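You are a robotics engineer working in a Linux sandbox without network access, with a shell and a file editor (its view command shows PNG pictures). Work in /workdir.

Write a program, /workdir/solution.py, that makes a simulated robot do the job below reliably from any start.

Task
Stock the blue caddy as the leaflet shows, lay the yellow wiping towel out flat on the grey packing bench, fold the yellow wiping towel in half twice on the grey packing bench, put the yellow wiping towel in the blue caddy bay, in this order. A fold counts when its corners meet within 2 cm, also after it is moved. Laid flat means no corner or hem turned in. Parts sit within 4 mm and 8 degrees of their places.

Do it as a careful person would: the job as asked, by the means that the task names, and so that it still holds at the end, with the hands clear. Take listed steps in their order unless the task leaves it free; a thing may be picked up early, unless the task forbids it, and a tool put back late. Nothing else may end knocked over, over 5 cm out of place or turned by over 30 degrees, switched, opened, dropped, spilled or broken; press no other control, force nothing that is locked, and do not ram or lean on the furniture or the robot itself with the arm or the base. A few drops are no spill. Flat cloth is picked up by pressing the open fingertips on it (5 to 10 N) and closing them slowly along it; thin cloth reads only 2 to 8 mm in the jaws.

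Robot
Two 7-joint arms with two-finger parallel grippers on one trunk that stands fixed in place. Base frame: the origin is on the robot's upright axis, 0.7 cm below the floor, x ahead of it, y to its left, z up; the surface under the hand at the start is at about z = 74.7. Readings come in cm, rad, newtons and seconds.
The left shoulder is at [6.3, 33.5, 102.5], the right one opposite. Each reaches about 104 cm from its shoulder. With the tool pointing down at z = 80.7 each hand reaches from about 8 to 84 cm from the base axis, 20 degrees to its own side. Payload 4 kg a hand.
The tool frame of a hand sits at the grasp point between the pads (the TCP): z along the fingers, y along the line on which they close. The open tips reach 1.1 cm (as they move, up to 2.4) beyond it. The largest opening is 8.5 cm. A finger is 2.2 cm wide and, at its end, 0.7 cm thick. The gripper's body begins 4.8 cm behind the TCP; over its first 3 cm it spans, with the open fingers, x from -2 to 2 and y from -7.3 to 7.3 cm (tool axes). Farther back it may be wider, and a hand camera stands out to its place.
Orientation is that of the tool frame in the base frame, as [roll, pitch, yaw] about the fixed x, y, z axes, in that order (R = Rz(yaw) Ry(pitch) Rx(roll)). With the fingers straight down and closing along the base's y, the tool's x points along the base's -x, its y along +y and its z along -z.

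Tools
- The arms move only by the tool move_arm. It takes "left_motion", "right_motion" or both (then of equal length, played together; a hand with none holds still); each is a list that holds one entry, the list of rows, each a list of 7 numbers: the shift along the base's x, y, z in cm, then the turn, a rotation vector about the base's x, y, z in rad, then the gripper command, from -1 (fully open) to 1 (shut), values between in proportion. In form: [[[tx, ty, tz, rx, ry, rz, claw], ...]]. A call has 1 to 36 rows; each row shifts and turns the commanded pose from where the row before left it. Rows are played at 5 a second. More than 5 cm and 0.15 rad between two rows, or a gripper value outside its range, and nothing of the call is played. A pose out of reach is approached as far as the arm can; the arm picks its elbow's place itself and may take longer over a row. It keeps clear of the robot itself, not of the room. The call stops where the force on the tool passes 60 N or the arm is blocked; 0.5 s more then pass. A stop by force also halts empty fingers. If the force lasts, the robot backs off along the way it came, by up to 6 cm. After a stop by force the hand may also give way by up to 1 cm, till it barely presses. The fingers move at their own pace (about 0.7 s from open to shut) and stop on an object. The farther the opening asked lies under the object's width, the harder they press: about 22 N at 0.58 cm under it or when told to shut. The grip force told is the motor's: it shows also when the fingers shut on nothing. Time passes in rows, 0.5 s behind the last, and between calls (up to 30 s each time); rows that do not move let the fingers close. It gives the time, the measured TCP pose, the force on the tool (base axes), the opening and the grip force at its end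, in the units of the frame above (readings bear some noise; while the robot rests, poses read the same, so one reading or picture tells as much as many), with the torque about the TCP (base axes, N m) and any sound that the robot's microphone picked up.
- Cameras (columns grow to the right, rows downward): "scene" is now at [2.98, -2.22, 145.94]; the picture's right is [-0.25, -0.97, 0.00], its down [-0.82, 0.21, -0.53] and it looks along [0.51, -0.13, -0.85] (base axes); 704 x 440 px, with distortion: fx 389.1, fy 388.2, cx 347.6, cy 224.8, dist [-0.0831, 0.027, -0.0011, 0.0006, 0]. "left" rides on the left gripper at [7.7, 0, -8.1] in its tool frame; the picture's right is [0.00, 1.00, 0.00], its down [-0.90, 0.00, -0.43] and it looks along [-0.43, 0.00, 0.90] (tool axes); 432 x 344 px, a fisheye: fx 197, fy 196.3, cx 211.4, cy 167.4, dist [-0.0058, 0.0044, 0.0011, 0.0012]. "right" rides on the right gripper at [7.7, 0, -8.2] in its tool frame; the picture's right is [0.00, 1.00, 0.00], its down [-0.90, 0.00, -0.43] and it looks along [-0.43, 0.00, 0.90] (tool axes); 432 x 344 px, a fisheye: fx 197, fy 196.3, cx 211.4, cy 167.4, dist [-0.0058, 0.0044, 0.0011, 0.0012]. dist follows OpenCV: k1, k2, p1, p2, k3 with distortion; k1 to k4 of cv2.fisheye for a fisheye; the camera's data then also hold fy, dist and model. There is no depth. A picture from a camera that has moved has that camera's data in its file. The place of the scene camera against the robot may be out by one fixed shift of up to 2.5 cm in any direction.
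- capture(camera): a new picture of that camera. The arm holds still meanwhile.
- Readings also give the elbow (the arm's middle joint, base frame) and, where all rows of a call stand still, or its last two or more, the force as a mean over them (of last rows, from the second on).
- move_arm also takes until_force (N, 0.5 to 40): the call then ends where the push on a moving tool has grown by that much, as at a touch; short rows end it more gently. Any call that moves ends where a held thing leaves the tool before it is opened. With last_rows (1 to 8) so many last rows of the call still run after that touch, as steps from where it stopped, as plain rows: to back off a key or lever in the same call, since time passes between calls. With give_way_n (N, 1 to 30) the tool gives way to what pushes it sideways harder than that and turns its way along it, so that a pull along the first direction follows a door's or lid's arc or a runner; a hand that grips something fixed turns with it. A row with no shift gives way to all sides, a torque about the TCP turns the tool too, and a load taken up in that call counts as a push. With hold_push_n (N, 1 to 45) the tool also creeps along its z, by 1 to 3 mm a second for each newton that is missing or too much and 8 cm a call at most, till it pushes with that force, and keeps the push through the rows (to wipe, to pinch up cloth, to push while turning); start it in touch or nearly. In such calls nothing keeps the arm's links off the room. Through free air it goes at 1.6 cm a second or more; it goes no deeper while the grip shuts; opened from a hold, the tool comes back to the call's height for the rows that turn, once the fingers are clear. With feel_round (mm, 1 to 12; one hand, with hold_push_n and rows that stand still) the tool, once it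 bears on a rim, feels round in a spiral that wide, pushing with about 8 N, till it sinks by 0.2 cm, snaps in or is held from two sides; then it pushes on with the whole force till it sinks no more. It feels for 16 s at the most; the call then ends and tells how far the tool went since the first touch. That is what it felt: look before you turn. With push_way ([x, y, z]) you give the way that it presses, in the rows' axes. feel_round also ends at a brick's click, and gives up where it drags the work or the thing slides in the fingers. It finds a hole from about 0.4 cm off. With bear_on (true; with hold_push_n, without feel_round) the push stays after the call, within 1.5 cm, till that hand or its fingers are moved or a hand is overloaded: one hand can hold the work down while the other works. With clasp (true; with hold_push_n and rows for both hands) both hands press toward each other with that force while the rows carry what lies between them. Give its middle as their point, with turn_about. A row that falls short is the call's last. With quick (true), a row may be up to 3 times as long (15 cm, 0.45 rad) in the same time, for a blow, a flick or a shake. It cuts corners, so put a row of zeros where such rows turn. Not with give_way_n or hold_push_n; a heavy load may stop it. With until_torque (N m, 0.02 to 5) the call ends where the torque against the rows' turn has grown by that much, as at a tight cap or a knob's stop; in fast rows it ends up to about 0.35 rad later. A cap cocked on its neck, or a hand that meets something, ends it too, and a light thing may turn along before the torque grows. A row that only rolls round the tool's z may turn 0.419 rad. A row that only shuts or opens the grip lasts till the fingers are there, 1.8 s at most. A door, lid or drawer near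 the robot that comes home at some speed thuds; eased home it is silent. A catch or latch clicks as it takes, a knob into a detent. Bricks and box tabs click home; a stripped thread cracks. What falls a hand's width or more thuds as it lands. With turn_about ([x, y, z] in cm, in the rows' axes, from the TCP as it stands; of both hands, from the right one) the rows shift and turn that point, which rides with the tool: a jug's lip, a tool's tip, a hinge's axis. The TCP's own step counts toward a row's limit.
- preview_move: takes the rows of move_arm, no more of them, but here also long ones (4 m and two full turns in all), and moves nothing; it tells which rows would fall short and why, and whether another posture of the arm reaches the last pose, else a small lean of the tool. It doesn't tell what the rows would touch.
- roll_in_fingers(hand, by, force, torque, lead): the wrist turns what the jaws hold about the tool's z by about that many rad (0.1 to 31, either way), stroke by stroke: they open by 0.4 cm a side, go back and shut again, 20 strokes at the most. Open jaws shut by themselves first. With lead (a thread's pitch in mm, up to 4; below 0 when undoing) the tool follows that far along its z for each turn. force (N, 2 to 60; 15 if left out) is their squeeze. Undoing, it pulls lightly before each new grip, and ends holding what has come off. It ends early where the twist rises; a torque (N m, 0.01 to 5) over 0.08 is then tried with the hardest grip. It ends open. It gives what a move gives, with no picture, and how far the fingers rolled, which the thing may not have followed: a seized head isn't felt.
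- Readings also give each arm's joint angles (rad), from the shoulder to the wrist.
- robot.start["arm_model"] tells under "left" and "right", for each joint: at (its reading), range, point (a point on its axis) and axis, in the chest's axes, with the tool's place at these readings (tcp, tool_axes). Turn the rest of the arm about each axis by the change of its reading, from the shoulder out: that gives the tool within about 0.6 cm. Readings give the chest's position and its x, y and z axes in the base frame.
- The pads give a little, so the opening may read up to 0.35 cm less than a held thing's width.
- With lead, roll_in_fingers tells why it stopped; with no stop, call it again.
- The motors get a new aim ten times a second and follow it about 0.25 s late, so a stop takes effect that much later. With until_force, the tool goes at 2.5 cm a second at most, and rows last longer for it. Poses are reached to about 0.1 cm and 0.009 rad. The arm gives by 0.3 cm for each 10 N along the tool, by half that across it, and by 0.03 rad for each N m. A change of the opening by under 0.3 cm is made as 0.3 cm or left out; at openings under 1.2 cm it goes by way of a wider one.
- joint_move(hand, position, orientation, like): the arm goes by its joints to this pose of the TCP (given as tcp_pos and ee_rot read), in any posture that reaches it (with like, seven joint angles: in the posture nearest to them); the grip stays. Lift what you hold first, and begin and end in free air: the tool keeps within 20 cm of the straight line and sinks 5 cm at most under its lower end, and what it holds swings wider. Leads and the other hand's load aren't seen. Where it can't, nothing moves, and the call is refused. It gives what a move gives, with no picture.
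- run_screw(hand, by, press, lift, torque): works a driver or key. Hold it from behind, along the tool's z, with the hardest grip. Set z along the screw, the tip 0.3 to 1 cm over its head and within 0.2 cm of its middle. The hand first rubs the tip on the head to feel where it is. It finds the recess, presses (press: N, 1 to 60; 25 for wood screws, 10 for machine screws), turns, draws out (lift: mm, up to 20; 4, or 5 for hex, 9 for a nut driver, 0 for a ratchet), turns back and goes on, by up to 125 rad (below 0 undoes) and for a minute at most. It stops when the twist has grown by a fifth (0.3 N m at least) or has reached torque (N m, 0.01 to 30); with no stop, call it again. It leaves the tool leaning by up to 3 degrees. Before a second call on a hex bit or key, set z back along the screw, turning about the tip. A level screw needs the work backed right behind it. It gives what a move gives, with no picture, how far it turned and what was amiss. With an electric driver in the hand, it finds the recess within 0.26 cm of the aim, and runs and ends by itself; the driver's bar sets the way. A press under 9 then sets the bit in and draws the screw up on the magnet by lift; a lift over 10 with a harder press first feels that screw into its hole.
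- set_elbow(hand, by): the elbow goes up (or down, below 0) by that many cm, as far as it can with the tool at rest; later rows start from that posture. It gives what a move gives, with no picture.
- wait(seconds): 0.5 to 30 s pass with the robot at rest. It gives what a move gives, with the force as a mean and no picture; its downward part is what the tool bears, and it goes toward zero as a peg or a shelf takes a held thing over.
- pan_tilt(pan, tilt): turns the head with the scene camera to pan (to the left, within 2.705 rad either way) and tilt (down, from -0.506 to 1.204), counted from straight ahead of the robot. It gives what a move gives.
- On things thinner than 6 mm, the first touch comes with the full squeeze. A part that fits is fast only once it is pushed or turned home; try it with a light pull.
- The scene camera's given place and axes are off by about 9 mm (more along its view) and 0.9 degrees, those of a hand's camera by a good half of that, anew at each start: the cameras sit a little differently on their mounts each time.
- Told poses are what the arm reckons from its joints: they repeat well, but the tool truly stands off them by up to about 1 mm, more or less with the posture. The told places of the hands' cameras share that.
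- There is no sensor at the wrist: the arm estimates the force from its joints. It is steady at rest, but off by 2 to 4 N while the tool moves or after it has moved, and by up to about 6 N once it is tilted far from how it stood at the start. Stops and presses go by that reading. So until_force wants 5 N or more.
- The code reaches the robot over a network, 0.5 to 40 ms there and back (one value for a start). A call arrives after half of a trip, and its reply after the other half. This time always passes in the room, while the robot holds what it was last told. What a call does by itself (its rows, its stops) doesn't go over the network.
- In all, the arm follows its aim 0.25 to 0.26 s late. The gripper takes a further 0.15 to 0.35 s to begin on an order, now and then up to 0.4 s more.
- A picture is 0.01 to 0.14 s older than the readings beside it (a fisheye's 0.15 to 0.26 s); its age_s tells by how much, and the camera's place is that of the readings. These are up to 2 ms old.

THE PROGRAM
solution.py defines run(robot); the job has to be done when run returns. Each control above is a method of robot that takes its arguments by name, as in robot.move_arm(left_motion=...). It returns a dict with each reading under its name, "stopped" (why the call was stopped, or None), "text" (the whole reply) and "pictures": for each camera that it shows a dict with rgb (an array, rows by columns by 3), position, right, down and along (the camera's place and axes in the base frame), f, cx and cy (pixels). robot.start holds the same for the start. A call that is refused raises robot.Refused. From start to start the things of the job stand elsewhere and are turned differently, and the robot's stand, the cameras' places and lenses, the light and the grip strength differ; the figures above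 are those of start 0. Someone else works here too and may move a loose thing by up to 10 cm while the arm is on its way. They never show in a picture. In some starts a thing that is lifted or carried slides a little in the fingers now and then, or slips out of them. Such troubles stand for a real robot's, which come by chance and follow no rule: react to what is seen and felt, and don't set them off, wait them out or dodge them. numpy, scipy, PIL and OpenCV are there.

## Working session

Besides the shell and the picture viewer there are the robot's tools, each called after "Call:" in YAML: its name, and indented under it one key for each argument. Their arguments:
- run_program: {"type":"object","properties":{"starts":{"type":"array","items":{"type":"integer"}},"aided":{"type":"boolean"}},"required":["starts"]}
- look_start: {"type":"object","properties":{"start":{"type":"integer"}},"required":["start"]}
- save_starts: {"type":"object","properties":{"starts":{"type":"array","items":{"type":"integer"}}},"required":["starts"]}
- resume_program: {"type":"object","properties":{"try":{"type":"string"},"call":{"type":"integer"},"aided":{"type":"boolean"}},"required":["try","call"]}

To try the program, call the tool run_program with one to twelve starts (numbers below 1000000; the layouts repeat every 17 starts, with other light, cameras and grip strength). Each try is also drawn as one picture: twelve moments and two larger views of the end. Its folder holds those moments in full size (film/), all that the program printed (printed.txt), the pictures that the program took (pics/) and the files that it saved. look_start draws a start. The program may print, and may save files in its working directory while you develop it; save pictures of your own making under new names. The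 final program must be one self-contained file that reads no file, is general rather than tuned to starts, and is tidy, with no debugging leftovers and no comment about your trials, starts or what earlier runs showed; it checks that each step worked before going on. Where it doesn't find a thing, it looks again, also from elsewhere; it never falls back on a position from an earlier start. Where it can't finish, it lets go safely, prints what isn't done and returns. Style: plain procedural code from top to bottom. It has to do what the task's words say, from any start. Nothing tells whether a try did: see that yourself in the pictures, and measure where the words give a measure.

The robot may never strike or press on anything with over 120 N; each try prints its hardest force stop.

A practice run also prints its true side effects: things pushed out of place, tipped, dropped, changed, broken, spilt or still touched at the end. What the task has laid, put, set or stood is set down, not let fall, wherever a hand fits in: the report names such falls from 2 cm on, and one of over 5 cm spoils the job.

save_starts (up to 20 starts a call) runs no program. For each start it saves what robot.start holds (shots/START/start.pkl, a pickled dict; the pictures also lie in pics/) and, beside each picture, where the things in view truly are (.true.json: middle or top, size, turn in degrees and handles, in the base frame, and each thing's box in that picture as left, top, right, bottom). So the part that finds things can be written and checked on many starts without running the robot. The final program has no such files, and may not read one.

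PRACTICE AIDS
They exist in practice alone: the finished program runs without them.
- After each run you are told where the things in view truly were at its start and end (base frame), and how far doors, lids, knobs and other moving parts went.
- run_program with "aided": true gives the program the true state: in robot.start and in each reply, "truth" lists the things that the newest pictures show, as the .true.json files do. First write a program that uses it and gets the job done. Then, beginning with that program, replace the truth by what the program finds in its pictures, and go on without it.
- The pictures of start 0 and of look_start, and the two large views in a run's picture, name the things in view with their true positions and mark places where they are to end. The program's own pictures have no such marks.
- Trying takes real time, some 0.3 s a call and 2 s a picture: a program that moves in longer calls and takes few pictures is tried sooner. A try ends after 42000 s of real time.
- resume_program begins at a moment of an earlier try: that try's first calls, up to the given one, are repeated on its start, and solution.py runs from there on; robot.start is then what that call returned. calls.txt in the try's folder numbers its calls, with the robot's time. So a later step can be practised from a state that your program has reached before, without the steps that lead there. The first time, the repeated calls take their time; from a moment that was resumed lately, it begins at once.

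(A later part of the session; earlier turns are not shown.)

```bash
cd /workdir && cat src/p8a_handle.py src/p8c_fold.py
```

```text
# ------------------------------------------------------- handling the towel
# A track is a list of (point, axes) for a pinched place of the towel; the jaws
# close along the first of the axes.  A kind of pinch is the opening that it
# begins with, whether one finger stays put, whether it is to take the top layer
# alone, and by how many degrees the jaws may be askew.

NO_LAYER, ONE_LAYER = 0.15, 0.72
ASKEW = 0, 12, -12, 25, -25
AT_CORNER = 4.4, True, True, ASKEW
AT_TOP = 3.3, True, True, ASKEW
AT_HEM = 5.0, False, False, ASKEW
AT_MIDDLE = 5.0, False, False, (0,)
AT_END = 5.8, True, False, (0,)
STROKE = 8.0, True, False, ASKEW


def facing(degrees):
    return yawed(np.radians(degrees))


def track_poses(hand, grip, track):
    """Tool poses along a track; grip is the tool's orientation in the track's axes."""
    return [tip_pose(hand, point, axes @ grip) for point, axes in track]


def approach(track, kind):
    """A track, preceded by the way down of the open hand."""
    (point, axes), (width, one_sided) = track[0], kind[:2]
    return [(point - one_sided * width / 2 * axes[:, 0] + height * UP, axes) for height in (14, 0)] + track


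def follow(hand, track, kind, grip):
    """Where the arm is at each step if the hand pinches with a grip and follows a track; None if it cannot."""
    holding = hand in S["pinched"]
    if not holding:
        p, R = track_poses(hand, grip, approach(track, kind)[1:2])[0]
        x, y, _ = ((S["laundry"] - p - tip_reach(0.0) * R[:, 2]) @ yawed(heading(R[:, 1]))).T
        if abs(R[2, 1]) > 0.03 or np.any(beyond(np.abs(x) - kind[0] / 2, np.abs(y) - PAD) < 1.5):
            return None
    poses = track_poses(hand, grip, track[:1] * 2 + track if holding else approach(track, kind))
    poses += withdrawal(hand, *poses[-1])
    lifted = [(p + 1.2 * UP, R) for p, R in poses]
    if holding:
        q, ease = joint_angles(hand), path_ease(hand, joint_angles(hand), poses) + 0.5
    elif min(hand_room(lifted[:2], kind[0]), hand_room(lifted[2:], 2.5)) < 0.6:
        return None
    else:
        q, ease = best_posture(hand, poses)
    if ease < 0.5:
        return None
    balls = []
    for p, R in poses:
        solved = solve_arm(hand, q, p, R)
        q = q if solved is None else solved
        balls.append(arm_balls(hand, q))
    return balls


def plan_pinch(tracks, kind):
    """Grips with which the hands can follow tracks without meeting each other, or None; a hand that holds keeps its."""
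    options = itertools.product(kind[3], range(-48, 49, 8), (90, 270), sorted(tracks))
    options = sorted(options, key=lambda o: (2 * abs(o[0]) + abs(o[1])) * (2 if o[3] == "left" else 1))
    grips, found = [(hand, grip) for hand, grip in S["pinched"].items() if hand in tracks], []
    grips += [(hand, tool_down(skew + flip, lean)) for skew, lean, flip, hand in options if hand not in S["pinched"]]
    for hand, grip in grips:
        balls = follow(hand, tracks[hand], kind, grip)
        if balls is None:
            continue
        if len(tracks) == 1 and ball_room(balls[:3], other_arm(hand)) > 1:
            return {hand: grip}
        for other, other_grip, other_balls in found:
            if other != hand and ball_room(balls, other_balls) > 1.5:
                return {hand: grip, other: other_grip}
        found.append((hand, grip, balls))
    return None


def sweep(hands, push, width, one_sided):
    """Bear on the cloth with the fingertips and go slowly to an opening, in stages that renew the push."""
    for hand in hands:
        shift_hand(hand, -UP * pose(hand)[0][2], step=0.25, until_force=6)
    first, places = S["jaws"][hand], {hand: pose(hand)[0] for hand in hands}
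    stages = np.linspace(first, width, int(abs(width - first) / 1.9) + 2)
    for before, after in zip(stages, stages[1:]):
        paths, widths = {}, [before] * 3 + list(np.linspace(before, after, 5))
        for hand in hands:
            p, R = pose(hand)
            start, way = vec(*places[hand][:2], p[2]), one_sided * R @ S["pinched"][hand][0]
            paths[hand] = [(start + (first - was) / 2 * way, R, to) for was, to in zip(widths, widths[1:] + [after])]
        with contextlib.suppress(Slip):
            glide(paths, rest=1, hold_push_n=push, push_way=[0, 0, -1])
    command("move_arm", **{hand + "_motion": [[[0] * 6 + [1 - 2 * width / WIDEST]] * 2] for hand in hands})


def check_unmoved(hand):
    """Make sure, with a hand's camera, that the towel still lies where it was seen; it is not doubted twice running."""
    if "towel" in S["doubted"]:
        S["doubted"].remove("towel")
        return
    view, outline = look(hand), S["towel"][::5]
    inward = np.cross(UP, unit(np.roll(outline, -1, 0) - np.roll(outline, 1, 0)))
    in_front = np.sum(inward * (outline - camera_pose(view)[0]), 1) > 0
    shifts = grid(np.arange(-10, 11), np.arange(-10, 11), [0]).reshape(-1, 1, 3)
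    inside, seen = colour_at([view], outline + 1.2 * inward + shifts, "towel")
    outside, _ = colour_at([view], (outline - 1.5 * inward)[in_front] + shifts, "towel")
    misses = (np.sum((seen > 0) & (inside < 0.3), 1) + np.sum(outside > 0.7, 1)) / (seen.sum(1) + 20)
    if misses[len(shifts) // 2] > misses.min() + 0.2:
        S["doubted"].append("towel")
        raise Trouble("the towel is no longer where it was")


def thin_out(hand):
    """Grip a pinched ridge higher and higher, till the layers inside it are left out."""
    p, R = pose(hand)
    for height in (1.4, 1.8, 2.15, 2.5):
        if opening(hand) > ONE_LAYER:
            with contextlib.suppress(Slip):
                glide({hand: [(*pose(hand), 2.0)] * 3 + [(p + height * UP, R)] * 2})
            set_jaws([hand], 0.0, 0.0)


def pinch(options, kind):
    """Pinch up the towel at the beginning of the first set of tracks that the hands can follow; returns that set."""
    for tracks in options:
        grips = plan_pinch(tracks, kind)
        if grips:
            break
    else:
        raise NoWay("the towel cannot be reached there")
    width, one_sided, top_alone, _ = kind
    hands = [hand for hand in tracks if hand not in S["pinched"]]
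    poses = {hand: track_poses(hand, grips[hand], approach(tracks[hand], kind)) for hand in hands}
    set_jaws(hands, width)
    for hand in hands:
        travel(hand, poses[hand])
    if not S["pinched"]:
        check_unmoved(hands[0])
    S["pinched"].update(grips)
    glide({hand: [(poses[hand][1][0] + 3.0 * UP, poses[hand][1][1])] for hand in hands}, step=3.0, rest=1)
    sweep(hands, 8, 0.0, one_sided)
    for hand in hands:
        if top_alone:
            thin_out(hand)
        if opening(hand) < NO_LAYER:
            raise Trouble(f"the {hand} hand did not get the towel")
    return tracks


def carry(tracks, first=0, last=None, step=2.0, rest=0):
    """Move the pinched places of the towel along a part of their tracks."""
    glide({hand: track_poses(hand, S["pinched"][hand], tracks[hand][first:last]) for hand in tracks}, step, rest)
    if any(opening(hand) < NO_LAYER for hand in tracks):
        raise Slip("the towel slipped out of the fingers")


def withdrawal(hand, p, R):
    """Poses on which a hand draws its fingers off the cloth and rises, bringing its jaws level."""
    level = turn(unit(np.cross(UP, R[:, 1])) * np.arctan2(R[2, 1], length(R[:2, 1]))) @ R
    return [(p - 3.5 * R[:, 2], R), tip_pose(hand, (p - 3.5 * R[:, 2]) * [1, 1, 0] + 17 * UP, level)]


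def release(hands, width=4.0, push=0.0):
    """Let go of the towel; to smooth ridges out, the fingers may bear on it with a push while they open."""
    if push:
        sweep(hands, push, width, True)
    paths, rises = {}, {}
    for hand in hands:
        p, R = pose(hand)
        raised = p + UP * abs(R[2, 1]) * (width - opening(hand)) / 2
        back, up = withdrawal(hand, raised, R)
        paths[hand] = [(p, R, max(width / 2, S["jaws"][hand])), ((p + raised) / 2, R, width), *[(raised, R)] * 3, back]
        rises[hand] = [up]
        del S["pinched"][hand]
    glide(paths, step=1.0)
    glide(rises)


def hand_for(tracks, kind):
    """The left hand if it can follow one of some tracks; otherwise it makes way for the right one."""
    if any(plan_pinch({"left": track}, kind) for track in tracks):
        return "left"
    make_way()
    return "right"


def smooth_out(point, toward):
    """Pin the towel at a point with one finger, and stroke it with the other toward a second point."""
    track = [(point, yawed(heading(point - toward)))]
    hand = hand_for([track], STROKE)
    grips = plan_pinch({hand: track}, STROKE)
    if not grips:
        raise NoWay("the towel cannot be reached there")
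    poses = track_poses(hand, grips[hand], approach(track, STROKE))
    set_jaws([hand], 1.3)
    travel(hand, poses)
    S["pinched"].update(grips)
    glide({hand: [(poses[2][0] + 4.5 * UP, poses[2][1])]}, step=3.0, rest=1)
    release([hand], STROKE[0], push=8)
    if hand == "right":
        park(hand)


def wipe(ends, stroke):
    """Let go at the ends of tracks and stroke on from there; the rear finger goes by (ahead, height, opening)."""
    paths = {hand: [] for hand in ends}
    for hand, (end, axes) in ends.items():
        grip = S["pinched"].pop(hand)
        for ahead, height, width in stroke:
            p, R = tip_pose(hand, (end + (ahead + width / 2) * axes[:, 0]) * [1, 1, 0] + height * UP, axes @ grip)
            p += width / 2 * (R @ grip[0] - axes[:, 0]) + (tip_reach(0) - tip_reach(width)) * R[:, 2]
            paths[hand].append((p + 0.75 * abs(R[2, 1]) * UP, R, width))
    glide(paths, step=0.8, rest=1)
    glide({hand: withdrawal(hand, *pose(hand)) for hand in ends})


def put_down_towel():
    """After trouble: lay what the hands hold of the towel on the bench, and take them up."""
    low = [hand for hand in S["pinched"] if opening(hand) < NO_LAYER or pose(hand)[0][2] < 7]
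    for hand in sorted(HANDS, key=lambda hand: hand not in low):
        with contextlib.suppress(Trouble):
            if hand in low:
                release([hand], 5.0)
        with contextlib.suppress(Trouble):
            if hand not in S["pinched"]:
                park(hand)
    paths, places = {}, {hand: pose(hand)[0] for hand in S["pinched"]}
    for hand, p in places.items():
        slack = S["site"] + 0.8 * (p - np.mean(list(places.values()), 0)) * [1, 1, 0]
        paths[hand] = [tip_pose(hand, slack + offset, pose(hand)[1]) for offset in ((8, 0, p[2]), (-10, 0, 4))]
    if paths:
        with contextlib.suppress(Trouble):
            glide(paths, step=2.0)
        with contextlib.suppress(Trouble):
            release(list(paths))


def laying(end, axes, degrees, drop, drag, end_height=0.9):
    """A track that lays down cloth which hangs by drop, and drags it, so that it stretches from end toward degrees."""
    way = drop + drag
    return [(end + distance * flat_way(degrees) + max(height, end_height) * UP, axes) for distance, height in
            ((way + 1.5, drop + 3), (way, drop), (0.5 * way, 0.5 * drop), (0.17 * way, 0.12 * drop), (0, 0))]


def by_corner(place, inward, hem):
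    """Where to pinch by a corner, sweeping along its hem to the left (1) or right (-1) of the way inward."""
    axes = yawed(heading(inward) + hem * np.pi / 4)
    return place + axes @ vec(AT_CORNER[0] + 1.2, -1.3 * hem, 0), axes


# -------------------------------------------------------- folding the towel

# Strokes that smooth the folded towel: the gap between its corners that calls for each, and where
# it begins, as a share of the way from the crease to the corners.
BENCH_STROKES = (2.2, 0.5), (1.85, 0.32), (1.85, 0.13), (1.85, 0.5)
BAY_STROKES = (1.4, 0.13), (1.4, 0.32), (1.8, 0.13), (1.8, 0.32), (1.85, 0.5)


def crease_tracks(ends, end, side, tip):
    """Tracks that lift the towel by the left and right end of a crease and lay it down doubled, open to the left.

    On the way it turns to the left (side 1) or right (-1).  Pinching a little askew sets the upper
    half forward by half of what it gains as the inner one in the next fold.
    """
    start, yaw, end_yaw = np.mean(ends, 0), np.degrees(heading(ends[0] - ends[1])) - 90, 90 * side
    yaw, drop, tracks = end_yaw + (yaw - end_yaw + 180) % 360 - 180, 14.0, {}
    for hand, sign in zip(HANDS, (1, -1)):
        offset = vec(0, sign * (length(ends[0] - ends[1]) / 2 - 1.6), 0)
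        lay = laying(end + facing(end_yaw) @ offset, facing(end_yaw), 90, drop, 5, 1.4)
        lift = (yaw, 10, 0), (yaw, 0, drop + 5), ((yaw + end_yaw) / 2, 0, drop + 6)
        tracks[hand] = [(start + facing(turned) @ offset + height * UP, facing(turned + askew))
                        for turned, askew, height in lift]
        tracks[hand] += [(lay[0][0] + 2 * UP, lay[0][1])]
        tracks[hand] += [(point, axes @ turn([0, -side * tip * share, 0]))
                         for (point, axes), share in zip(lay, (0, 0, 0.3, 0.9, 1))]
    return tracks


def fold_first(outline):
    """Fold the flat towel so that it lies lengthwise before the robot."""
    corners, options = four_corners(outline), []
    middles = (corners + np.roll(corners, 1, 0)) / 2
    for k, side, tip in itertools.product(range(4), (1, -1), (0.6, 0.3, 0.0)):
        ends = middles[[k, k - 2]]
        ahead = np.cross(unit(ends[0] - ends[1]), UP)
        turning = abs(wrapped(side * np.pi / 2 - heading(ahead)))
        if turning < 2.4 and ahead[0] > -0.7:
            tracks = crease_tracks(ends + 0.2 * side * ahead, S["site"] - [0, 7, 0], side, tip)
            options.append((turning - 0.1 * side - tip, tracks))
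    tracks = pinch([tracks for _, tracks in sorted(options, key=lambda option: option[0])], AT_MIDDLE)
    carry(tracks, 1, 5, step=1.6, rest=5)
    carry(tracks, 5, step=1.3)
    release(HANDS)


def fold_second(outline):
    """Lay the near end of the doubled towel on its far end, and wipe down the hem that this turns back."""
    near_left, near_right, far_right, far_left = named_corners(outline)
    axes, tracks = yawed(heading(far_left + far_right - near_left - near_right)), {}
    for hand, near, far, inset in (("left", near_left, far_left, -2.3), ("right", near_right, far_right, 2.3)):
        start, end = near + axes @ vec(6.0, inset, 0), far + axes @ vec(-5.7, inset, 0)
        tracks[hand] = [(start + share * (end - start) + height * UP, axes)
                        for share, height in ((0, 0), (0.12, 5), (0.45, 9.5), (0.75, 7), (1, 2.5), (1.35, 2.5))]
    carry(pinch([tracks], AT_END), 1, -1, step=1.3)
    wipe({hand: track[-2] for hand, track in tracks.items()},
         [(0, 2.5, 2), (-1, 2.7, 4)] + [(-3.5, 3.2, 7)] * 4 + [(4.5, 3.0, 7)])


def stow(outline):
    """Draw the folded towel by its last crease over the caddy's rim; hung up, its layers would shift.

    It follows the hand like a trailer, turning about a place near its other end.
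    """
    left, right = named_corners(outline)[:2]
    axes, trailer = yawed(heading(right - left) + np.pi / 2), 12.0
    point = (left + right) / 2 + 3.4 * axes[:, 0]
    pivot, lined_up = point + trailer * axes[:, 0], on_caddy([BAY_MIDDLE, -CADDY_HALF[1] - 21, 0])
    first, last = heading(axes[:, 0]), S["caddy"][2] - np.pi / 2
    towing = heading(pivot - lined_up + 3 * axes[:, 0])
    track = [(point, axes)]
    for about, yaws in ((pivot, (first, towing)), (lined_up, np.linspace(towing, last, 5))):
        track += [(about - trailer * yawed(yaw)[:, 0] + 2.2 * UP, yawed(yaw)) for yaw in yaws]
    over_rim = (-16, 6.5, 0.6), (-11, 7, 0.7), (-5, 6.5, 0.8), (1, 4.5, 1), (7.2, 2.8, 1), (6.8, 2.6, 0)
    tracks = [track + [(on_caddy([BAY_MIDDLE, y, z]), yawed(last) @ turn([0, tip * share, 0]))
                       for y, z, share in over_rim] for tip in (0.6, 0.3, 0.0)]
    hand = hand_for(tracks, AT_END)
    carry(pinch([{hand: track} for track in tracks], AT_END), 1, step=1.4)
    release([hand], 3.4)


def is_folded(outline, times, slack=2.0):
    """Whether an outline is that of the towel folded in half once, lengthwise, or twice."""
    corners = named_corners(outline)
    sides, due = length(corners - np.roll(corners, 1, 0)), TOWEL / vec(times, 2, times, 2)
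    return np.abs(sides - due).max() < slack and abs(area(outline) / due[0] / due[1] - 0.98) < 0.055 * slack


def in_bay(outline):
    x, y, _ = own_axes(outline, S["caddy"]).T
    return max(x.max() - INSERT_FRONT, -x.min() - CADDY_HALF[0], np.abs(y).max() - CADDY_HALF[1]) < 0.3


def neaten(outline, degrees, strokes):
    """Stroke rucks out of the folded towel's top layer; returns its outline and the gap between its corners.

    In the bay the lowest layer stays put, so an outline that creeps onward hides that layer's corner.
    """
    gap, lowest = corner_gap(outline, degrees), named_corners(outline, degrees)[3] - 0.6 * flat_way(degrees)
    for limit, share in strokes:
        if gap > limit:
            near, _, right, corner = named_corners(outline, degrees)
            across = unit(right - corner)
            try:
                smooth_out(near + share * (corner - near) + 3.6 * across, corner + 2 * across)
            except Trouble:
                put_down_towel()
            outline = see_towel(outline.mean(0))
            gap = corner_gap(outline, degrees)
            overhang = (named_corners(outline, degrees)[3] - lowest) @ flat_way(degrees)
            if in_bay(outline) and overhang > 1.6:
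                return outline, max(gap, overhang)
    return outline, gap


def attempt(step, outline, fits):
    """Do a step with the towel; after trouble it is tried again while the towel's outline still fits it."""
    for _ in range(4):
        try:
            step(outline)
            break
        except Trouble as trouble:
            print(f"towel: {trouble}; looking again")
            put_down_towel()
            outline = see_towel(outline.mean(0))
            if not fits(outline):
                break
    park("right")


def fold_and_stow(outline, strict):
    """Fold the flat towel and put it in the bay; returns what is amiss, if anything, and where its corners are."""
    attempt(fold_first, outline, is_flat)
    outline = see_towel(S["site"] + 0.6 * UP)
    if not is_folded(outline, 1):
        return "its first fold is not even", outline, 0
    attempt(fold_second, outline, lambda seen: is_folded(seen, 1))
    outline, gap = see_towel(S["site"] + [TOWEL / 4, 0, FOLDED_HEIGHT]), np.inf
    if is_folded(outline, 2):
        outline, gap = neaten(outline, 0, BENCH_STROKES)
    if gap > (GREATEST_GAP if strict else TOWEL):
        return "its second fold is not even", outline, 0
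    attempt(stow, outline, lambda seen: is_folded(seen, 2) and not in_bay(seen))
    outline, gap = see_towel(on_caddy([BAY_MIDDLE, 0, CADDY_FLOOR + FOLDED_HEIGHT])), np.inf
    if in_bay(outline) and is_folded(outline, 2, slack=3.2):
        outline, gap = neaten(outline, -90, BAY_STROKES)
    if gap > GREATEST_GAP or not in_bay(outline):
        return "it does not lie evenly folded in the bay", outline, -90
    return None, outline, -90


def unfold(outline, degrees):
    """Hang the folded towel up by its top corner, far left for someone who looks toward degrees, and lay it down."""
    near, _, right, corner = named_corners(outline, degrees)
    inward = unit(near - corner) + unit(right - corner)
    starts = [by_corner(corner + depth * inward, inward, hem) for depth in (0.8, 1.8) for hem in (-1, 1)]
    turn_over(starts + edge_places(outline, 0), AT_TOP)


def do_towel():
    """Lay the towel out, fold it and stow it, beginning anew if the result is not good."""
    for tries_left in (3, 2, 1, 0):
        amiss, outline, degrees = fold_and_stow(lay_out(), strict=tries_left > 0)
        if not amiss:
            return
        if not tries_left:
            raise Trouble(f"the towel is not in order: {amiss}")
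        print(f"towel: {amiss}; beginning anew")
        attempt(lambda seen: unfold(seen, degrees), outline, lambda seen: is_folded(seen, 2))
```

```bash
cd /workdir && cat src/p7_towel.py src/p8b_lay.py; cat dev/harness.py; ls runs | tail -30
```

```text
# --------------------------------------------------------- seeing the towel

TOWEL, GREATEST_GAP, FOLDED_HEIGHT = 33.6, 2.0, 1.4
CELL = 0.2


def outlines(views, colour, height):
    """Outlines (anticlockwise, points CELL apart, largest first) of what has a colour in every view that sees it."""
    corner = vec(S["front"] - 10, -85, height)
    ground = corner + grid(np.arange(0, 80, CELL), np.arange(0, 110, CELL), [0])[:, :, 0]
    agreed, seen_at_all = np.ones(ground.shape[:2], np.float32), False
    for view in views:
        pixels = project(view, ground.astype(np.float32))
        seen = in_sight(view, pixels)
        agreed = np.where(seen, np.minimum(agreed, sample(colour_map(view, colour), pixels)), agreed)
        seen_at_all = seen_at_all | seen
    mask = (cv2.GaussianBlur(agreed * seen_at_all, (0, 0), 0.8) > 0.5).astype(np.uint8)
    found = []
    for contour in sorted(cv2.findContours(mask, cv2.RETR_EXTERNAL, cv2.CHAIN_APPROX_NONE)[0], key=cv2.contourArea):
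        if cv2.contourArea(contour) * CELL ** 2 > 60:
            cells = cv2.approxPolyDP(contour, 0.7, True)[:, 0, ::-1]
            points = corner + CELL * np.c_[cells, np.zeros(len(cells))][[*range(len(cells)), 0]]
            along = np.r_[0, np.cumsum(length(np.diff(points, axis=0)))]
            found.insert(0, np.transpose([np.interp(np.arange(0, along[-1], CELL), along, c) for c in points.T]))
    return found


def area(outline):
    return cv2.contourArea(outline[:, :2].astype(np.float32))


def corner_angles(outline, span):
    """At each point of an outline, the inner angle in degrees between the points span before and after."""
    ahead, behind = (np.roll(outline, -k * round(span / CELL), 0) - outline for k in (1, -1))
    return np.degrees(heading(behind.T) - heading(ahead.T)) % 360


def corners_of(outline):
    """The outline's tips as (how unlike a flat corner, place, way inward), the best first."""
    angles = np.array([corner_angles(outline, span) for span in (1.4, 2.6, 4.0)])
    mean, reach = angles.mean(0), round(3 / CELL)
    tips = (mean < 140) & (mean <= np.min([np.roll(mean, k) for k in range(-reach, reach + 1)], 0))
    inward = unit(unit(np.roll(outline, reach, 0) - outline) + unit(np.roll(outline, -reach, 0) - outline))
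    unlike = np.abs(angles - [[100], [95], [93]]).mean(0)
    return sorted([(unlike[k], outline[k] * [1, 1, 0], inward[k]) for k in np.flatnonzero(tips)], key=lambda c: c[0])


def four_corners(outline):
    """The corners (anticlockwise) of a roughly oblong outline, from the run of its sides near each."""
    box = np.c_[cv2.boxPoints(cv2.minAreaRect(outline[:, :2].astype(np.float32))), np.zeros(4)]
    corners = []
    for k, corner in enumerate(box):
        axes = unit([box[(k + 1) % 4] - corner, box[k - 1] - corner])
        local, lines = (outline - corner) @ axes.T, []
        for along, off in (local.T, local.T[::-1]):
            near = (along > off + 1.5) & (along < 10) & (off < 4)
            lines.append(np.polyfit(along[near], off[near], 1) if near.sum() > 15 else (0, 0))
        corners.append(corner + np.linalg.solve([[-lines[0][0], 1], [1, -lines[1][0]]], np.array(lines)[:, 1]) @ axes)
    return np.array(corners)


def named_corners(outline, degrees=0):
    """The near left, near right, far right and far left corner for someone who looks toward degrees."""
    corners = four_corners(outline)
    return np.roll(corners, -np.argmin((corners + np.roll(corners, -1, 0)) @ flat_way(degrees)), 0)


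def views_of(middle):
    """Pictures of a place on the bench, by the left hand from above and by the head."""
    for back, left, yaw in ((13, 2, 170), (10, 5, 155), (5, 5, 135)):
        views = tour([(middle[0] - back, middle[1] + left, 25, yaw, -15)])
        if views:
            break
    park("left")
    return views + [look("scene")]


def see_laundry(views):
    """Note where other cloth lies on the caddy's right; returns its outlines."""
    heaps = [heap for heap in outlines(views, "blue", 0.3) if heap[:, 1].mean() < S["caddy"][1] - CADDY_HALF[1] - 12]
    S["laundry"] = np.vstack([S["laundry"]] + [heap[::2] for heap in heaps])
    return heaps


def see_towel(middle):
    """The outline of the towel, which is expected round a place and as high as that."""
    for offset in ((0, 0, 0), (0, 18, 0), (15, 0, 0)):
        views = views_of(middle + offset)
        refit_caddy(views)
        see_laundry(views)
        found = outlines(views, "towel", max(middle[2], 0.3))
        if found:
            S["towel"] = found[0]
            return found[0]
    raise Trouble("the towel is not to be seen")


def corner_view(corner, outward):
    """A close picture of a corner by the left hand, from above and a little from outside."""
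    camera = corner + 3.0 * unit(outward)
    set_jaws(["left"], WIDEST)
    for aside in (0, -30, 30, -60, 60, -90, 90, -120, 120):
        yaw = np.degrees(heading(outward)) + aside
        views = tour([(*(camera - 7.7 * flat_way(yaw))[:2], 11, yaw + 180, 0)])
        if views:
            rise("left")
            return views[0]
    return views_of(corner)[0]


def layer_corners(view, corner, axes):
    """The layers' corners that show near the folded towel's open corner, from which its hems run along two axes.

    They are the tips of its outline, and the innermost place from which two edges run like hems.
    """
    cell, hems = 0.05, []
    plane = corner + grid(*[np.arange(-3, 8, cell)] * 2) @ axes
    pixels = project(view, plane)
    hidden = ~in_sight(view, pixels)
    cloth = ((sample(colour_map(view, "towel"), pixels) > 0.5) | hidden).astype(np.uint8)
    for k, axis in enumerate(axes):
        edge = edge_strength(view, *project_edges(view, plane, axis)) * ~hidden * cv2.dilate(cloth, np.ones((7, 7)))
        edge = cv2.dilate(cv2.blur(np.moveaxis(edge, k, 0), (1, 9)), np.ones((1, 5)))
        hems.append(np.moveaxis(cv2.blur(edge, (1, 50), anchor=(0, 0)), 0, k))
    merit = np.minimum(np.minimum(*hems), 0.4) * (length(plane - corner) < 6.5) + 0.02 * plane @ axes.sum(0)
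    cells = np.vstack(cv2.findContours(cloth, cv2.RETR_EXTERNAL, cv2.CHAIN_APPROX_NONE)[0] or [[[(0, 0)]]])[:, 0]
    outline = plane[cells[:, 1], cells[:, 0]]
    tips = (corner_angles(outline, 0.5 * CELL / cell) < 135) & (length(outline - corner) < 5)
    tips &= (cells.min(1) > 0) & ~hidden[cells[:, 1], cells[:, 0]]
    return np.vstack([outline[tips], plane.reshape(-1, 3)[merit.argmax()] - 0.25 * axes.sum(0)])


def corner_gap(outline, degrees):
    """How far apart the corners of the folded towel are; they lie far left for someone who looks toward degrees."""
    near, _, right, corner = named_corners(outline, degrees) + (outline[0, 2] + 0.6) * UP
    axes = unit([near - corner, right - corner])
    corners = layer_corners(corner_view(corner, -axes.sum(0)), corner, axes)
    gap = length(corners[:, None] - corners).max()
    return gap if gap > 0.5 else GREATEST_GAP  # a top corner that is not made out may be curled back


def choose_site():
    """Find room for the open towel on the bench, right of the caddy and clear of other laundry."""
    views = views_of(vec(0, -30, 0))
    refit_caddy(views)
    caddy = on_caddy(grid(np.linspace(-1, 1, 12) * CADDY_HALF[0], [-CADDY_HALF[1]], [0]).reshape(-1, 3))
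    circles = [cv2.minEnclosingCircle(heap[:, :2].astype(np.float32)) for heap in see_laundry(views)]
    S["heaps"] = [(vec(*middle, 0), radius - 1.5) for middle, radius in circles]
    others, options = S["laundry"], []
    for x in S["front"] + TOWEL / 2 + np.arange(2.5, 12):
        left = caddy[np.abs(caddy[:, 0] - x) < TOWEL / 2 + 2, 1].min()
        right = others[np.abs(others[:, 0] - x) < TOWEL / 2, 1].max(initial=left - TOWEL - 6)
        options.append((min(left - right, TOWEL + 1) - 0.1 * x, x, min((left + right) / 2, left - TOWEL / 2 - 1.0)))
    S["site"] = vec(*max(options)[1:], 0)


# ----------------------------------------------------- laying the towel out

def square_tracks(starts, side, drag):
    """Tracks that lift the towel by a left and a right corner and lay it out with these near (side -1) or far (1)."""
    tracks, across = {}, unit((starts[0][0] - starts[1][0]) * [1, 1, 0])
    twist = wrapped(np.pi / 2 - heading(across))
    for hand, (point, axes), sign in zip(HANDS, starts, (1, -1)):
        corner = TOWEL / 2 * vec(side, sign, 0)
        end, end_axes = by_corner(S["site"] + corner, -corner, side * sign)
        offset = 0.97 * (end - S["site"])[1] * across
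        tracks[hand] = [(point, axes), (point + 14 * UP, axes)]
        for share, height in ((0.1, 0.9), (0.55, 1.05)):
            tracks[hand].append((S["site"] + yawed(share * twist) @ offset + height * TOWEL * UP,
                                 turn(share * turn_of(end_axes @ axes.T)) @ axes))
        tracks[hand] += laying(end, end_axes, 90 + 90 * side, TOWEL - 2, drag)
    return tracks


def straight_run(outline, first, way):
    """How far an outline goes on straight from one of its points, forward (1) or backward (-1)."""
    points = np.roll(outline, -first, 0)[::way][round(1.5 / CELL):round(TOWEL / CELL)]
    off = np.cross(unit(points[round(4 / CELL)] - points[0]), points - points[0])[:, 2]
    return 1.5 + CELL * np.argmax(np.r_[np.abs(off) > 0.3 + 0.08 * length(points - points[0]), True])


def trail(tips):
    """Hang the towel from a tip by the right hand and trail it over the bench; returns the hand's track from there."""
    anchor, options = vec(S["front"] + 5, S["site"][1] - 22, 0), []
    onward = [(anchor + [18, 2, 31], facing(80))] + laying(anchor, facing(80), 0, 26, 4, 2.0)
    finish = square_tracks([(anchor + [20, 15, 0], facing(225)), onward[-1]], 1, 2)["right"]
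    for (_, place, inward), yaw, hem in itertools.product(tips[:3], (45, 135, 225), (-1, 1)):
        point, axes = by_corner(place, inward, hem)
        options.append({"right": [(point, axes), (point + 12 * UP, axes), (S["site"] + [10, 3, 36], facing(yaw))]
                        + laying(anchor + [0, 4, 0], facing(yaw), 43, 40, 1, 8.0) + onward + finish})
    tracks = pinch(options, AT_CORNER)
    carry(tracks, 1, 4, step=3.0, rest=4)
    carry(tracks, 4, 8)
    return tracks["right"][7:14]


def unfurl(right, outline):
    """Open the towel that the right hand has trailed, going on along that hand's track.

    Trailed by a corner, the towel shows the opposite one.  Held by the first and by the hem beside
    the opposite one, it hangs in two unequal halves; laid down so, a neighbour of the first corner
    sticks out alone.  By these two it is laid out.
    """
    tail, options = np.argmax(length(outline - right[0][0])), []
    for run, way in sorted(((straight_run(outline, tail, way), way) for way in (1, -1)), reverse=True):
        steps = np.rint((np.clip(run - 3.5, 5, 9) * way + vec(-2, 0, 2)) / CELL).astype(int)
        before, hem, after = outline[(tail + steps) % len(outline)]
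        axes = yawed(heading(after - before))
        line = hem + 1.4 * axes[:, 1] - right[0][0]
        span, turned = vec(0, length(line) - 1.5, 0), yawed(np.pi / 2 - heading(line)) @ axes
        options.append({"left": [(right[0][0] + line, axes)] + [(p + span, turned) for p, _ in right[1:]]})
    tracks = {"right": right, **pinch(options, AT_HEM)}
    carry(tracks, 1, 3, rest=4)
    carry(tracks, 3)
    release(["left"])

    held, options = right[-1][0], []
    for (_, place, inward), hem, drag in itertools.product(corners_of(see_towel(S["site"])), (1, -1), (6, 2)):
        if 20 < length(place - held) < TOWEL + 2 and place[0] > held[0] + 12:
            options.append(square_tracks([by_corner(place, inward, hem), right[-1]], 1, drag))
    lay_square(options)


def open_up(tips):
    """Trail the towel and open it.  If it trails too short, it is not held by a corner, and is taken by its tail."""
    for _ in range(3):
        right = trail(tips)
        outline = see_towel(S["site"] + [8, 3, 0]) * [1, 1, 0]
        if length(outline - right[0][0]).max() > TOWEL + 1:
            unfurl(right, outline)
            return
        put_down_towel()
        tips = sorted(corners_of(see_towel(S["site"])), key=lambda tip: -length(tip[1] - right[0][0]))


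def lay_square(options):
    """Lift the towel by two neighbouring corners and lay it out, dragging it so that nothing stays tucked under."""
    tracks = pinch(options, AT_CORNER)
    carry(tracks, 1, 5, rest=4)
    carry(tracks, 5)
    release(HANDS, AT_CORNER[0] + 0.6, push=4.5)


def neighbours(tips):
    """Pairs of tips (anticlockwise) that look like the ends of one hem, the best first."""
    pairs = []
    for first, second in itertools.permutations(tips, 2):
        hem = second[1] - first[1]
        inward = vec(heading(first[2]), heading(second[2])) - heading(hem)
        askew = np.degrees(np.abs(wrapped(inward - np.radians([45, 135]))))
        if TOWEL - 11 < length(hem) < TOWEL + 1.5 and askew.max() < 35 and max(first[0], second[0]) < 25:
            pairs.append((first[0] + second[0] + 0.5 * askew.sum() + 2 * abs(length(hem) - TOWEL), first, second))
    return [pair[1:] for pair in sorted(pairs, key=lambda pair: pair[0])]


def spread(pairs):
    """Lay the towel out anew by one of some pairs of corners, keeping the same face up."""
    options = []
    for pair, (side, drags) in itertools.product(pairs[:3], ((1, (6, 2)), (-1, (12, 4)))):
        starts = [by_corner(*corner[1:], side * sign) for corner, sign in zip(pair[::-side], (1, -1))]
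        if unit(starts[0][0] - starts[1][0])[1] > -0.3:
            options += [square_tracks(starts, side, drag) for drag in drags]
    lay_square(options)


def turn_over(starts, kind):
    """Pick the towel up at the first of some places that a hand can reach, and lay it down afresh."""
    options = [{hand: [(point + height * UP, axes) for height in (0, 30)] + [(S["site"] + 36 * UP, axes)]
                + laying(S["site"] - [11, 0, 0], axes, 10, 28, 0, 3.0)}
               for (point, axes), hand in itertools.product(starts, HANDS)]
    tracks = pinch(options, kind)
    carry(tracks, 1)
    release(list(tracks))


def edge_places(outline, first):
    """Places to pinch all round an outline, beginning at a share of it."""
    places = []
    for share in first + 0.382 * np.arange(12):
        before, edge, after = outline[(int(share * len(outline)) + np.array([-10, 0, 10])) % len(outline)] * [1, 1, 0]
        axes = yawed(heading(after - before))
        places.append((edge + 2 * axes[:, 1], axes))
    return places


def is_flat(outline):
    """Whether an outline is that of the whole towel, with no corner or hem turned in."""
    corners = four_corners(outline)
    sides = length(corners - np.roll(corners, 1, 0))
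    missing = length(outline[:, None, :2] - corners[:, :2]).min(0)
    return area(outline) > 0.94 * TOWEL ** 2 and np.abs(sides - TOWEL).max() < 1.6 and missing.max() < 1.0


def lay_out():
    """Work on the towel till it lies flat; returns its outline then."""
    spreads = 0
    for count in range(14):
        park("right")
        outline = see_towel(S["site"])
        if is_flat(outline):
            return outline
        tips = corners_of(outline)
        try:
            with contextlib.suppress(NoWay):
                if spreads < (4 if area(outline) > 0.8 * TOWEL ** 2 else 1):
                    spreads += 1
                    spread(neighbours(tips))
                    continue
            spreads = 0
            try:
                open_up(tips)
            except NoWay:
                if S["towel"] is not outline:
                    raise
                turn_over(edge_places(outline, 0.3 * count), AT_HEM)
        except Trouble as trouble:
            print(f"towel: {trouble}; looking again")
            put_down_towel()
    raise Trouble("the towel does not come to lie flat")



# ===== development harness (not part of the final program) =====
import pickle as _pk, time as _time, os as _os, copy as _copy, traceback as _tb, builtins as _bi, json as _json
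np.set_printoptions(precision=2,suppress=True,linewidth=200)
_D={'n':0,'pic':0,'truth':{}}
_NAMES={'hydrometer':'bulb hydrometer','water bottle':'top-up water bottle','grease tub':'terminal grease tub','soda bottle':'soda wash bottle','minus adapter':'minus post adapter','plus adapter':'plus post adapter','fuse tube':'spare fuse tube','brush':'terminal brush'}
def _fmt(a):
    if isinstance(a,(float,np.floating)): return f'{a:.2f}'
    if isinstance(a,(tuple,list)): return '('+' '.join(_fmt(b) for b in a)+')'
    if isinstance(a,dict): return 'view%s'%a.get('n') if 'rgb' in a else '{'+' '.join(f'{k}:{_fmt(v)}' for k,v in a.items())+'}'
    if isinstance(a,np.ndarray) and a.shape==(3,3): return 'R(%.0f,%.0f,%.0f)'%(np.degrees(heading(a[:,1]))-90,np.degrees(np.arctan2(a[2,0]*-1,-a[2,2])),np.degrees(np.arcsin(a[2,1].clip(-1,1))))
    if isinstance(a,np.ndarray) and a.size>16: return 'arr%s'%(a.shape,)
    if callable(a): return a.__name__
    return ' '.join(str(a).split())
def log(*a):
    if 'f' not in _D: _D['f']=open('log.txt','w')
    _bi.print(*[_fmt(x) for x in a],file=_D['f'],flush=True)
def print(*a): log('PRINT',*a); _bi.print(*a)
def _state(): return _copy.deepcopy({k:v for k,v in S.items() if k not in('robot','clouds')})
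def true_part(name):
    t=_D['truth'].get(_NAMES[name])
    return None if t is None else (to_bench(t['centre']),t['tilt'],t['yaw'])
class _Robot:
    def __init__(s,r): s.r=r; s.start=r.start; s.Refused=r.Refused
    def __getattr__(s,name):
        def f(**k):
            _D['n']+=1
            if _D['n']>_D.get('limit',1150) or _time.time()-_D.setdefault('t0',_time.time())>_D.get('real',7800): raise RuntimeError('dev limit')
            try: r=getattr(s.r,name)(**k)
            except s.Refused as e: log('!! REFUSED',_D['n'],name,str(e)); raise
            if name=='capture':
                _D['truth'].update({t['name']:t for t in r.get('truth') or []}); _D['last_truth']=r.get('truth'); return r
            hands=[h for h in HANDS if h+'_motion' in k or k.get('hand')==h]
            old=S['reading']; S['reading']=r
            log('   #%d'%_D['n'],name[:5],'t%.0f'%r['time_s'],*[x for h in hands for x in (h[0],*pose(h),'F',np.round(r[h+'_wrist_force']).astype(int),'w',opening(h),'q3',joint_angles(h)[2],'ey',to_bench(r[h+'_elbow'])[1])],{a:b for a,b in k.items() if a.startswith(('until','hold','feel','give'))} or '')
            S['reading']=old
            x=[l for l in r['text'].split('\n') if not l.startswith(('time_s','left_','right_','chest','head pan','taken','left joints allow','right joints allow','stops so far')) and 'as was asked' not in l]
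            if x: log('!! NOTE',_D['n'],' | '.join(x))
            return r
        return f
_make_view=make_view
def make_view(camera,picture):
    _D['pic']+=1; v=_make_view(camera,picture); v['n']=_D['pic']
    p=dict(picture); p['rgb']=cv2.imencode('.png',p['rgb'])[1]
    _pk.dump((camera,p,_state(),_D.get('last_truth')),open('v%03d.pkl'%_D['pic'],'wb')); log('   #%d pic'%_D['n'],_D['pic'],camera)
    return v
def _trace(name,args=9,mark=False):
    if name not in globals(): return
    g=globals()[name]
    def f(*a,**k):
        t=_time.process_time()
        if mark:
            log('>>',name,*a[:args],'at call',_D['n']); _pk.dump(_state(),open('ck%d.pkl'%_D['n'],'wb'))
        try: r=g(*a,**k)
        except Trouble as e: log('!! TROUBLE in',name,str(e)); raise
        log(' =',name,*a[:args],'->',r,'[%.1fs]'%(_time.process_time()-t)); return r
    f.__name__=name; globals()[name]=f
exec(open('/workdir/dev/traces.py').read())
_run=globals().get('dev_run') or run
def run(robot):
    try: _run(_Robot(robot))
    except Exception as e: log('!! CRASH',_tb.format_exc()[-900:]); _bi.print('CRASH',repr(e)[:100])
def resume(robot,folder,call):
    S.clear(); S.update(_pk.load(open(f'/workdir/runs/{folder}/ck{call}.pkl','rb')),robot=robot,clouds={}); _D['n']=call
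    if 'left_tcp_pos' in robot.start: S['reading']=robot.start
063_start148
063_start149
063_start150
064_start143
065_start138
066_start151
066_start152
066_start153
066_start154
066_start155
066_start156
066_start157
066_start158
066_start159
066_start160
066_start161
066_start162
067_start30
068_start115
068_start149
068_start163
068_start164
068_start165
068_start166
068_start167
068_start168
068_start30
068_start47
068_start64
068_start81
```

```bash
cd /workdir && grep -v "pic" runs/068_start30/log.txt | tail -50 | cut -c1-260
```

```text
#34 move_ t57 l [-2.64 20.06 21.19] R(-179,-17,-5) F [ 1 -2 1] w 8.52 q3 1.14 ey -0.92 
#36 move_ t59 l [10.57 19.95 21. ] R(-178,-39,-7) F [ 0 1 -1] w 8.52 q3 1.10 ey -0.04 
#38 move_ t62 l [23.8 20.05 19.66] R(-174,-84,-11) F [ 0 -1 0] w 8.52 q3 0.81 ey 1.94 
#40 joint t67 l [ 6.73 18.91 20.57] R(-261,-2,-34) F [ 0 -1 2] w 8.52 q3 1.17 ey -1.13 
= search_part hydrometer -> ([ 3.45 17.54 0.54] [-0. 0.01 1. ] 0.40 0.03) [1.7s]
= search_part water bottle -> ([33.36 18.53 0.01] [-0.01 -0. 1. ] 0.46 0.06) [1.0s]
= search_part grease tub -> ([ 3.42 25.2 0.45] [ 0. -0. 1.] 0.34 0.09) [0.6s]
= search_part soda bottle -> ([21.79 14.08 0.07] [-0.02 -0. 1. ] 0.57 0.04) [1.0s]
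= search_part minus adapter -> ([-17.15 29.33 -0.12] [-0. -0.01 1. ] 0.40 0.07) [0.9s]
= search_part plus adapter -> ([-18.77 19.88 -0.08] [ 0.02 -0.01 1. ] 0.26 0.05) [0.8s]
= search_part plus adapter -> ([ 6.08 -19.6 1.2 ] [-0.66 0.66 0.36] 0.05 0.42) [1.1s]
= search_part plus adapter -> ([-18.87 19.92 0. ] [ 0.05 -0.02 1. ] 0.27 0.05) [0.7s]
= search_part plus adapter -> ([ 3.59 -21.1 4.42] [ 0.17 0.67 -0.72] 0.05 0.47) [1.6s]
= search_part fuse tube -> ([-4.58 25.31 0.3 ] [-0. -0.01 1. ] 0.53 0.06) [0.7s]
= search_part brush -> ([-12.5 17.7 0.39] [-0. -0.01 1. ] 0.49 0.05) [4.7s]
BENCH 32.50 -20.40 39.30 [-0.5 21.2 0. ]
= survey -> None [20.1s]
>> fetch soda bottle at call 41
#42 move_ t90 l [-28.52 17.59 29.92] R(-210,0,0) F [ 2 -1 0] w 8.52 q3 1.49 ey -9.16 
#43 joint t98 r [15.31 6.3 21.85] R(-130,-80,0) F [ 0 -3 -3] w 8.52 q3 -0.00 ey -32.36 
#45 move_ t101 r [18.51 10.07 11.87] R(-129,-80,-0) F [ 0 -3 -2] w 4.04 q3 -0.00 ey -28.47 
#47 move_ t104 r [20.97 13.08 11.23] R(-130,-80,-0) F [-1 -3 -2] w 4.04 q3 -0.00 ey -27.58 
#48 move_ t106 r [20.96 13.08 11.24] R(-129,-80,0) F [ 0 -3 -2] w 2.40 q3 0.00 ey -27.56 
#49 move_ t107 r [21.01 13.05 13.27] R(-129,-80,-0) F [-1 -3 -4] w 2.40 q3 -0.00 ey -28.02 
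#50 move_ t112 r [-2.91 4.96 13.67] R(-130,-80,0) F [ 0 -3 -5] w 2.40 q3 -0.04 ey -25.47 
= fetch soda bottle -> None [1.3s]
#51 move_ t115 r [-2.91 5.07 11.7 ] R(-129,-81,-0) F [ 0 -2 -3] w 2.40 q3 -0.04 ey -24.40 {until_force:6}
#52 move_ t116 r [-2.92 5. 11.73] R(-129,-80,0) F [ 0 -3 -4] w 4.00 q3 -0.04 ey -24.56 
#53 move_ t117 r [-2.89 5. 20.96] R(-129,-80,0) F [ 0 -2 -3] w 4.00 q3 -0.04 ey -29.44 
#54 move_ t119 r [-2.89 5. 20.97] R(-129,-80,0) F [ 0 -2 -3] w 8.52 q3 -0.04 ey -29.44 
#55 joint t127 r [ 1.58 -42.59 33.97] R(-156,0,-0) F [-1 0 0] w 8.48 q3 0.04 ey -54.18 
>> fetch water bottle at call 55
#56 move_ t129 l [-28.37 17.51 30.03] R(-210,0,0) F [1 0 1] w 8.52 q3 1.49 ey -9.08 
#57 joint t135 r [26.46 11.06 23.36] R(-133,-82,-0) F [-1 -3 -4] w 8.52 q3 -0.00 ey -30.79 
#59 move_ t138 r [29.74 14.66 13.65] R(-133,-82,-0) F [ 0 -2 -3] w 4.04 q3 -0.01 ey -28.31 
#61 move_ t141 r [32.18 17.21 13.15] R(-133,-82,-0) F [-1 -3 -4] w 4.04 q3 -0.08 ey -28.31 
!! NOTE 61 right hand out of reach, approached as far as the arm can: row 10 (row 10: joint 4 at its end (1 is at the shoulder); short by 0.4 cm and 0.0 rad)
#62 move_ t142 r [32.17 17.22 13.15] R(-133,-82,-0) F [-1 -3 -4] w 2.40 q3 -0.07 ey -28.31 
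#63 move_ t144 r [31.97 17.05 13.19] R(-133,-81,-0) F [ 0 -3 -4] w 2.40 q3 -0.01 ey -28.13 
!! TROUBLE in fetch a hand fell short
PRINT water bottle: a hand fell short; looking again
#64 move_ t148 r [32.12 17.24 13.13] R(-133,-83,0) F [ 0 -3 -3] w 2.40 q3 0.06 ey -28.14 {until_force:6}
#65 move_ t149 r [32.1 17.24 13.15] R(-133,-82,-0) F [ 0 -3 -3] w 4.00 q3 0.05 ey -28.14 
#66 move_ t151 r [31.69 16.81 14.73] R(-133,-79,-0) F [-1 -2 -4] w 4.00 q3 0.02 ey -27.89 
!! NOTE 66 stopped in row 2 (right hand): the arm was blocked; the commanded pose is now the measured one
PRINT Stopped, as a move was stopped: stopped in row 2 (right hand): the arm was blocked; the commanded pose is now the measured one. Not done: stocking the hydrometer, stocking the water bottle, stocking the grease tub, stocking the soda bottle, stocking the 
#67 move_ t153 l [-6.6 9.93 30.12] R(-209,-10,-9) F [0 0 3] w 8.52 q3 1.35 ey -6.50 
#68 move_ t154 r [31.93 17.01 19.85] R(-133,-80,-0) F [-1 -2 -4] w 4.00 q3 -0.00 ey -28.18 
#69 joint t159 r [ -4.05 -35.02 32.44] R(-210,-0,-0) F [0 1 1] w 4.00 q3 0.04 ey -52.69 
#70 joint t163 r [ 1.51 -42.51 33.94] R(-156,0,0) F [0 0 0] w 4.00 q3 -0.03 ey -54.80 
```

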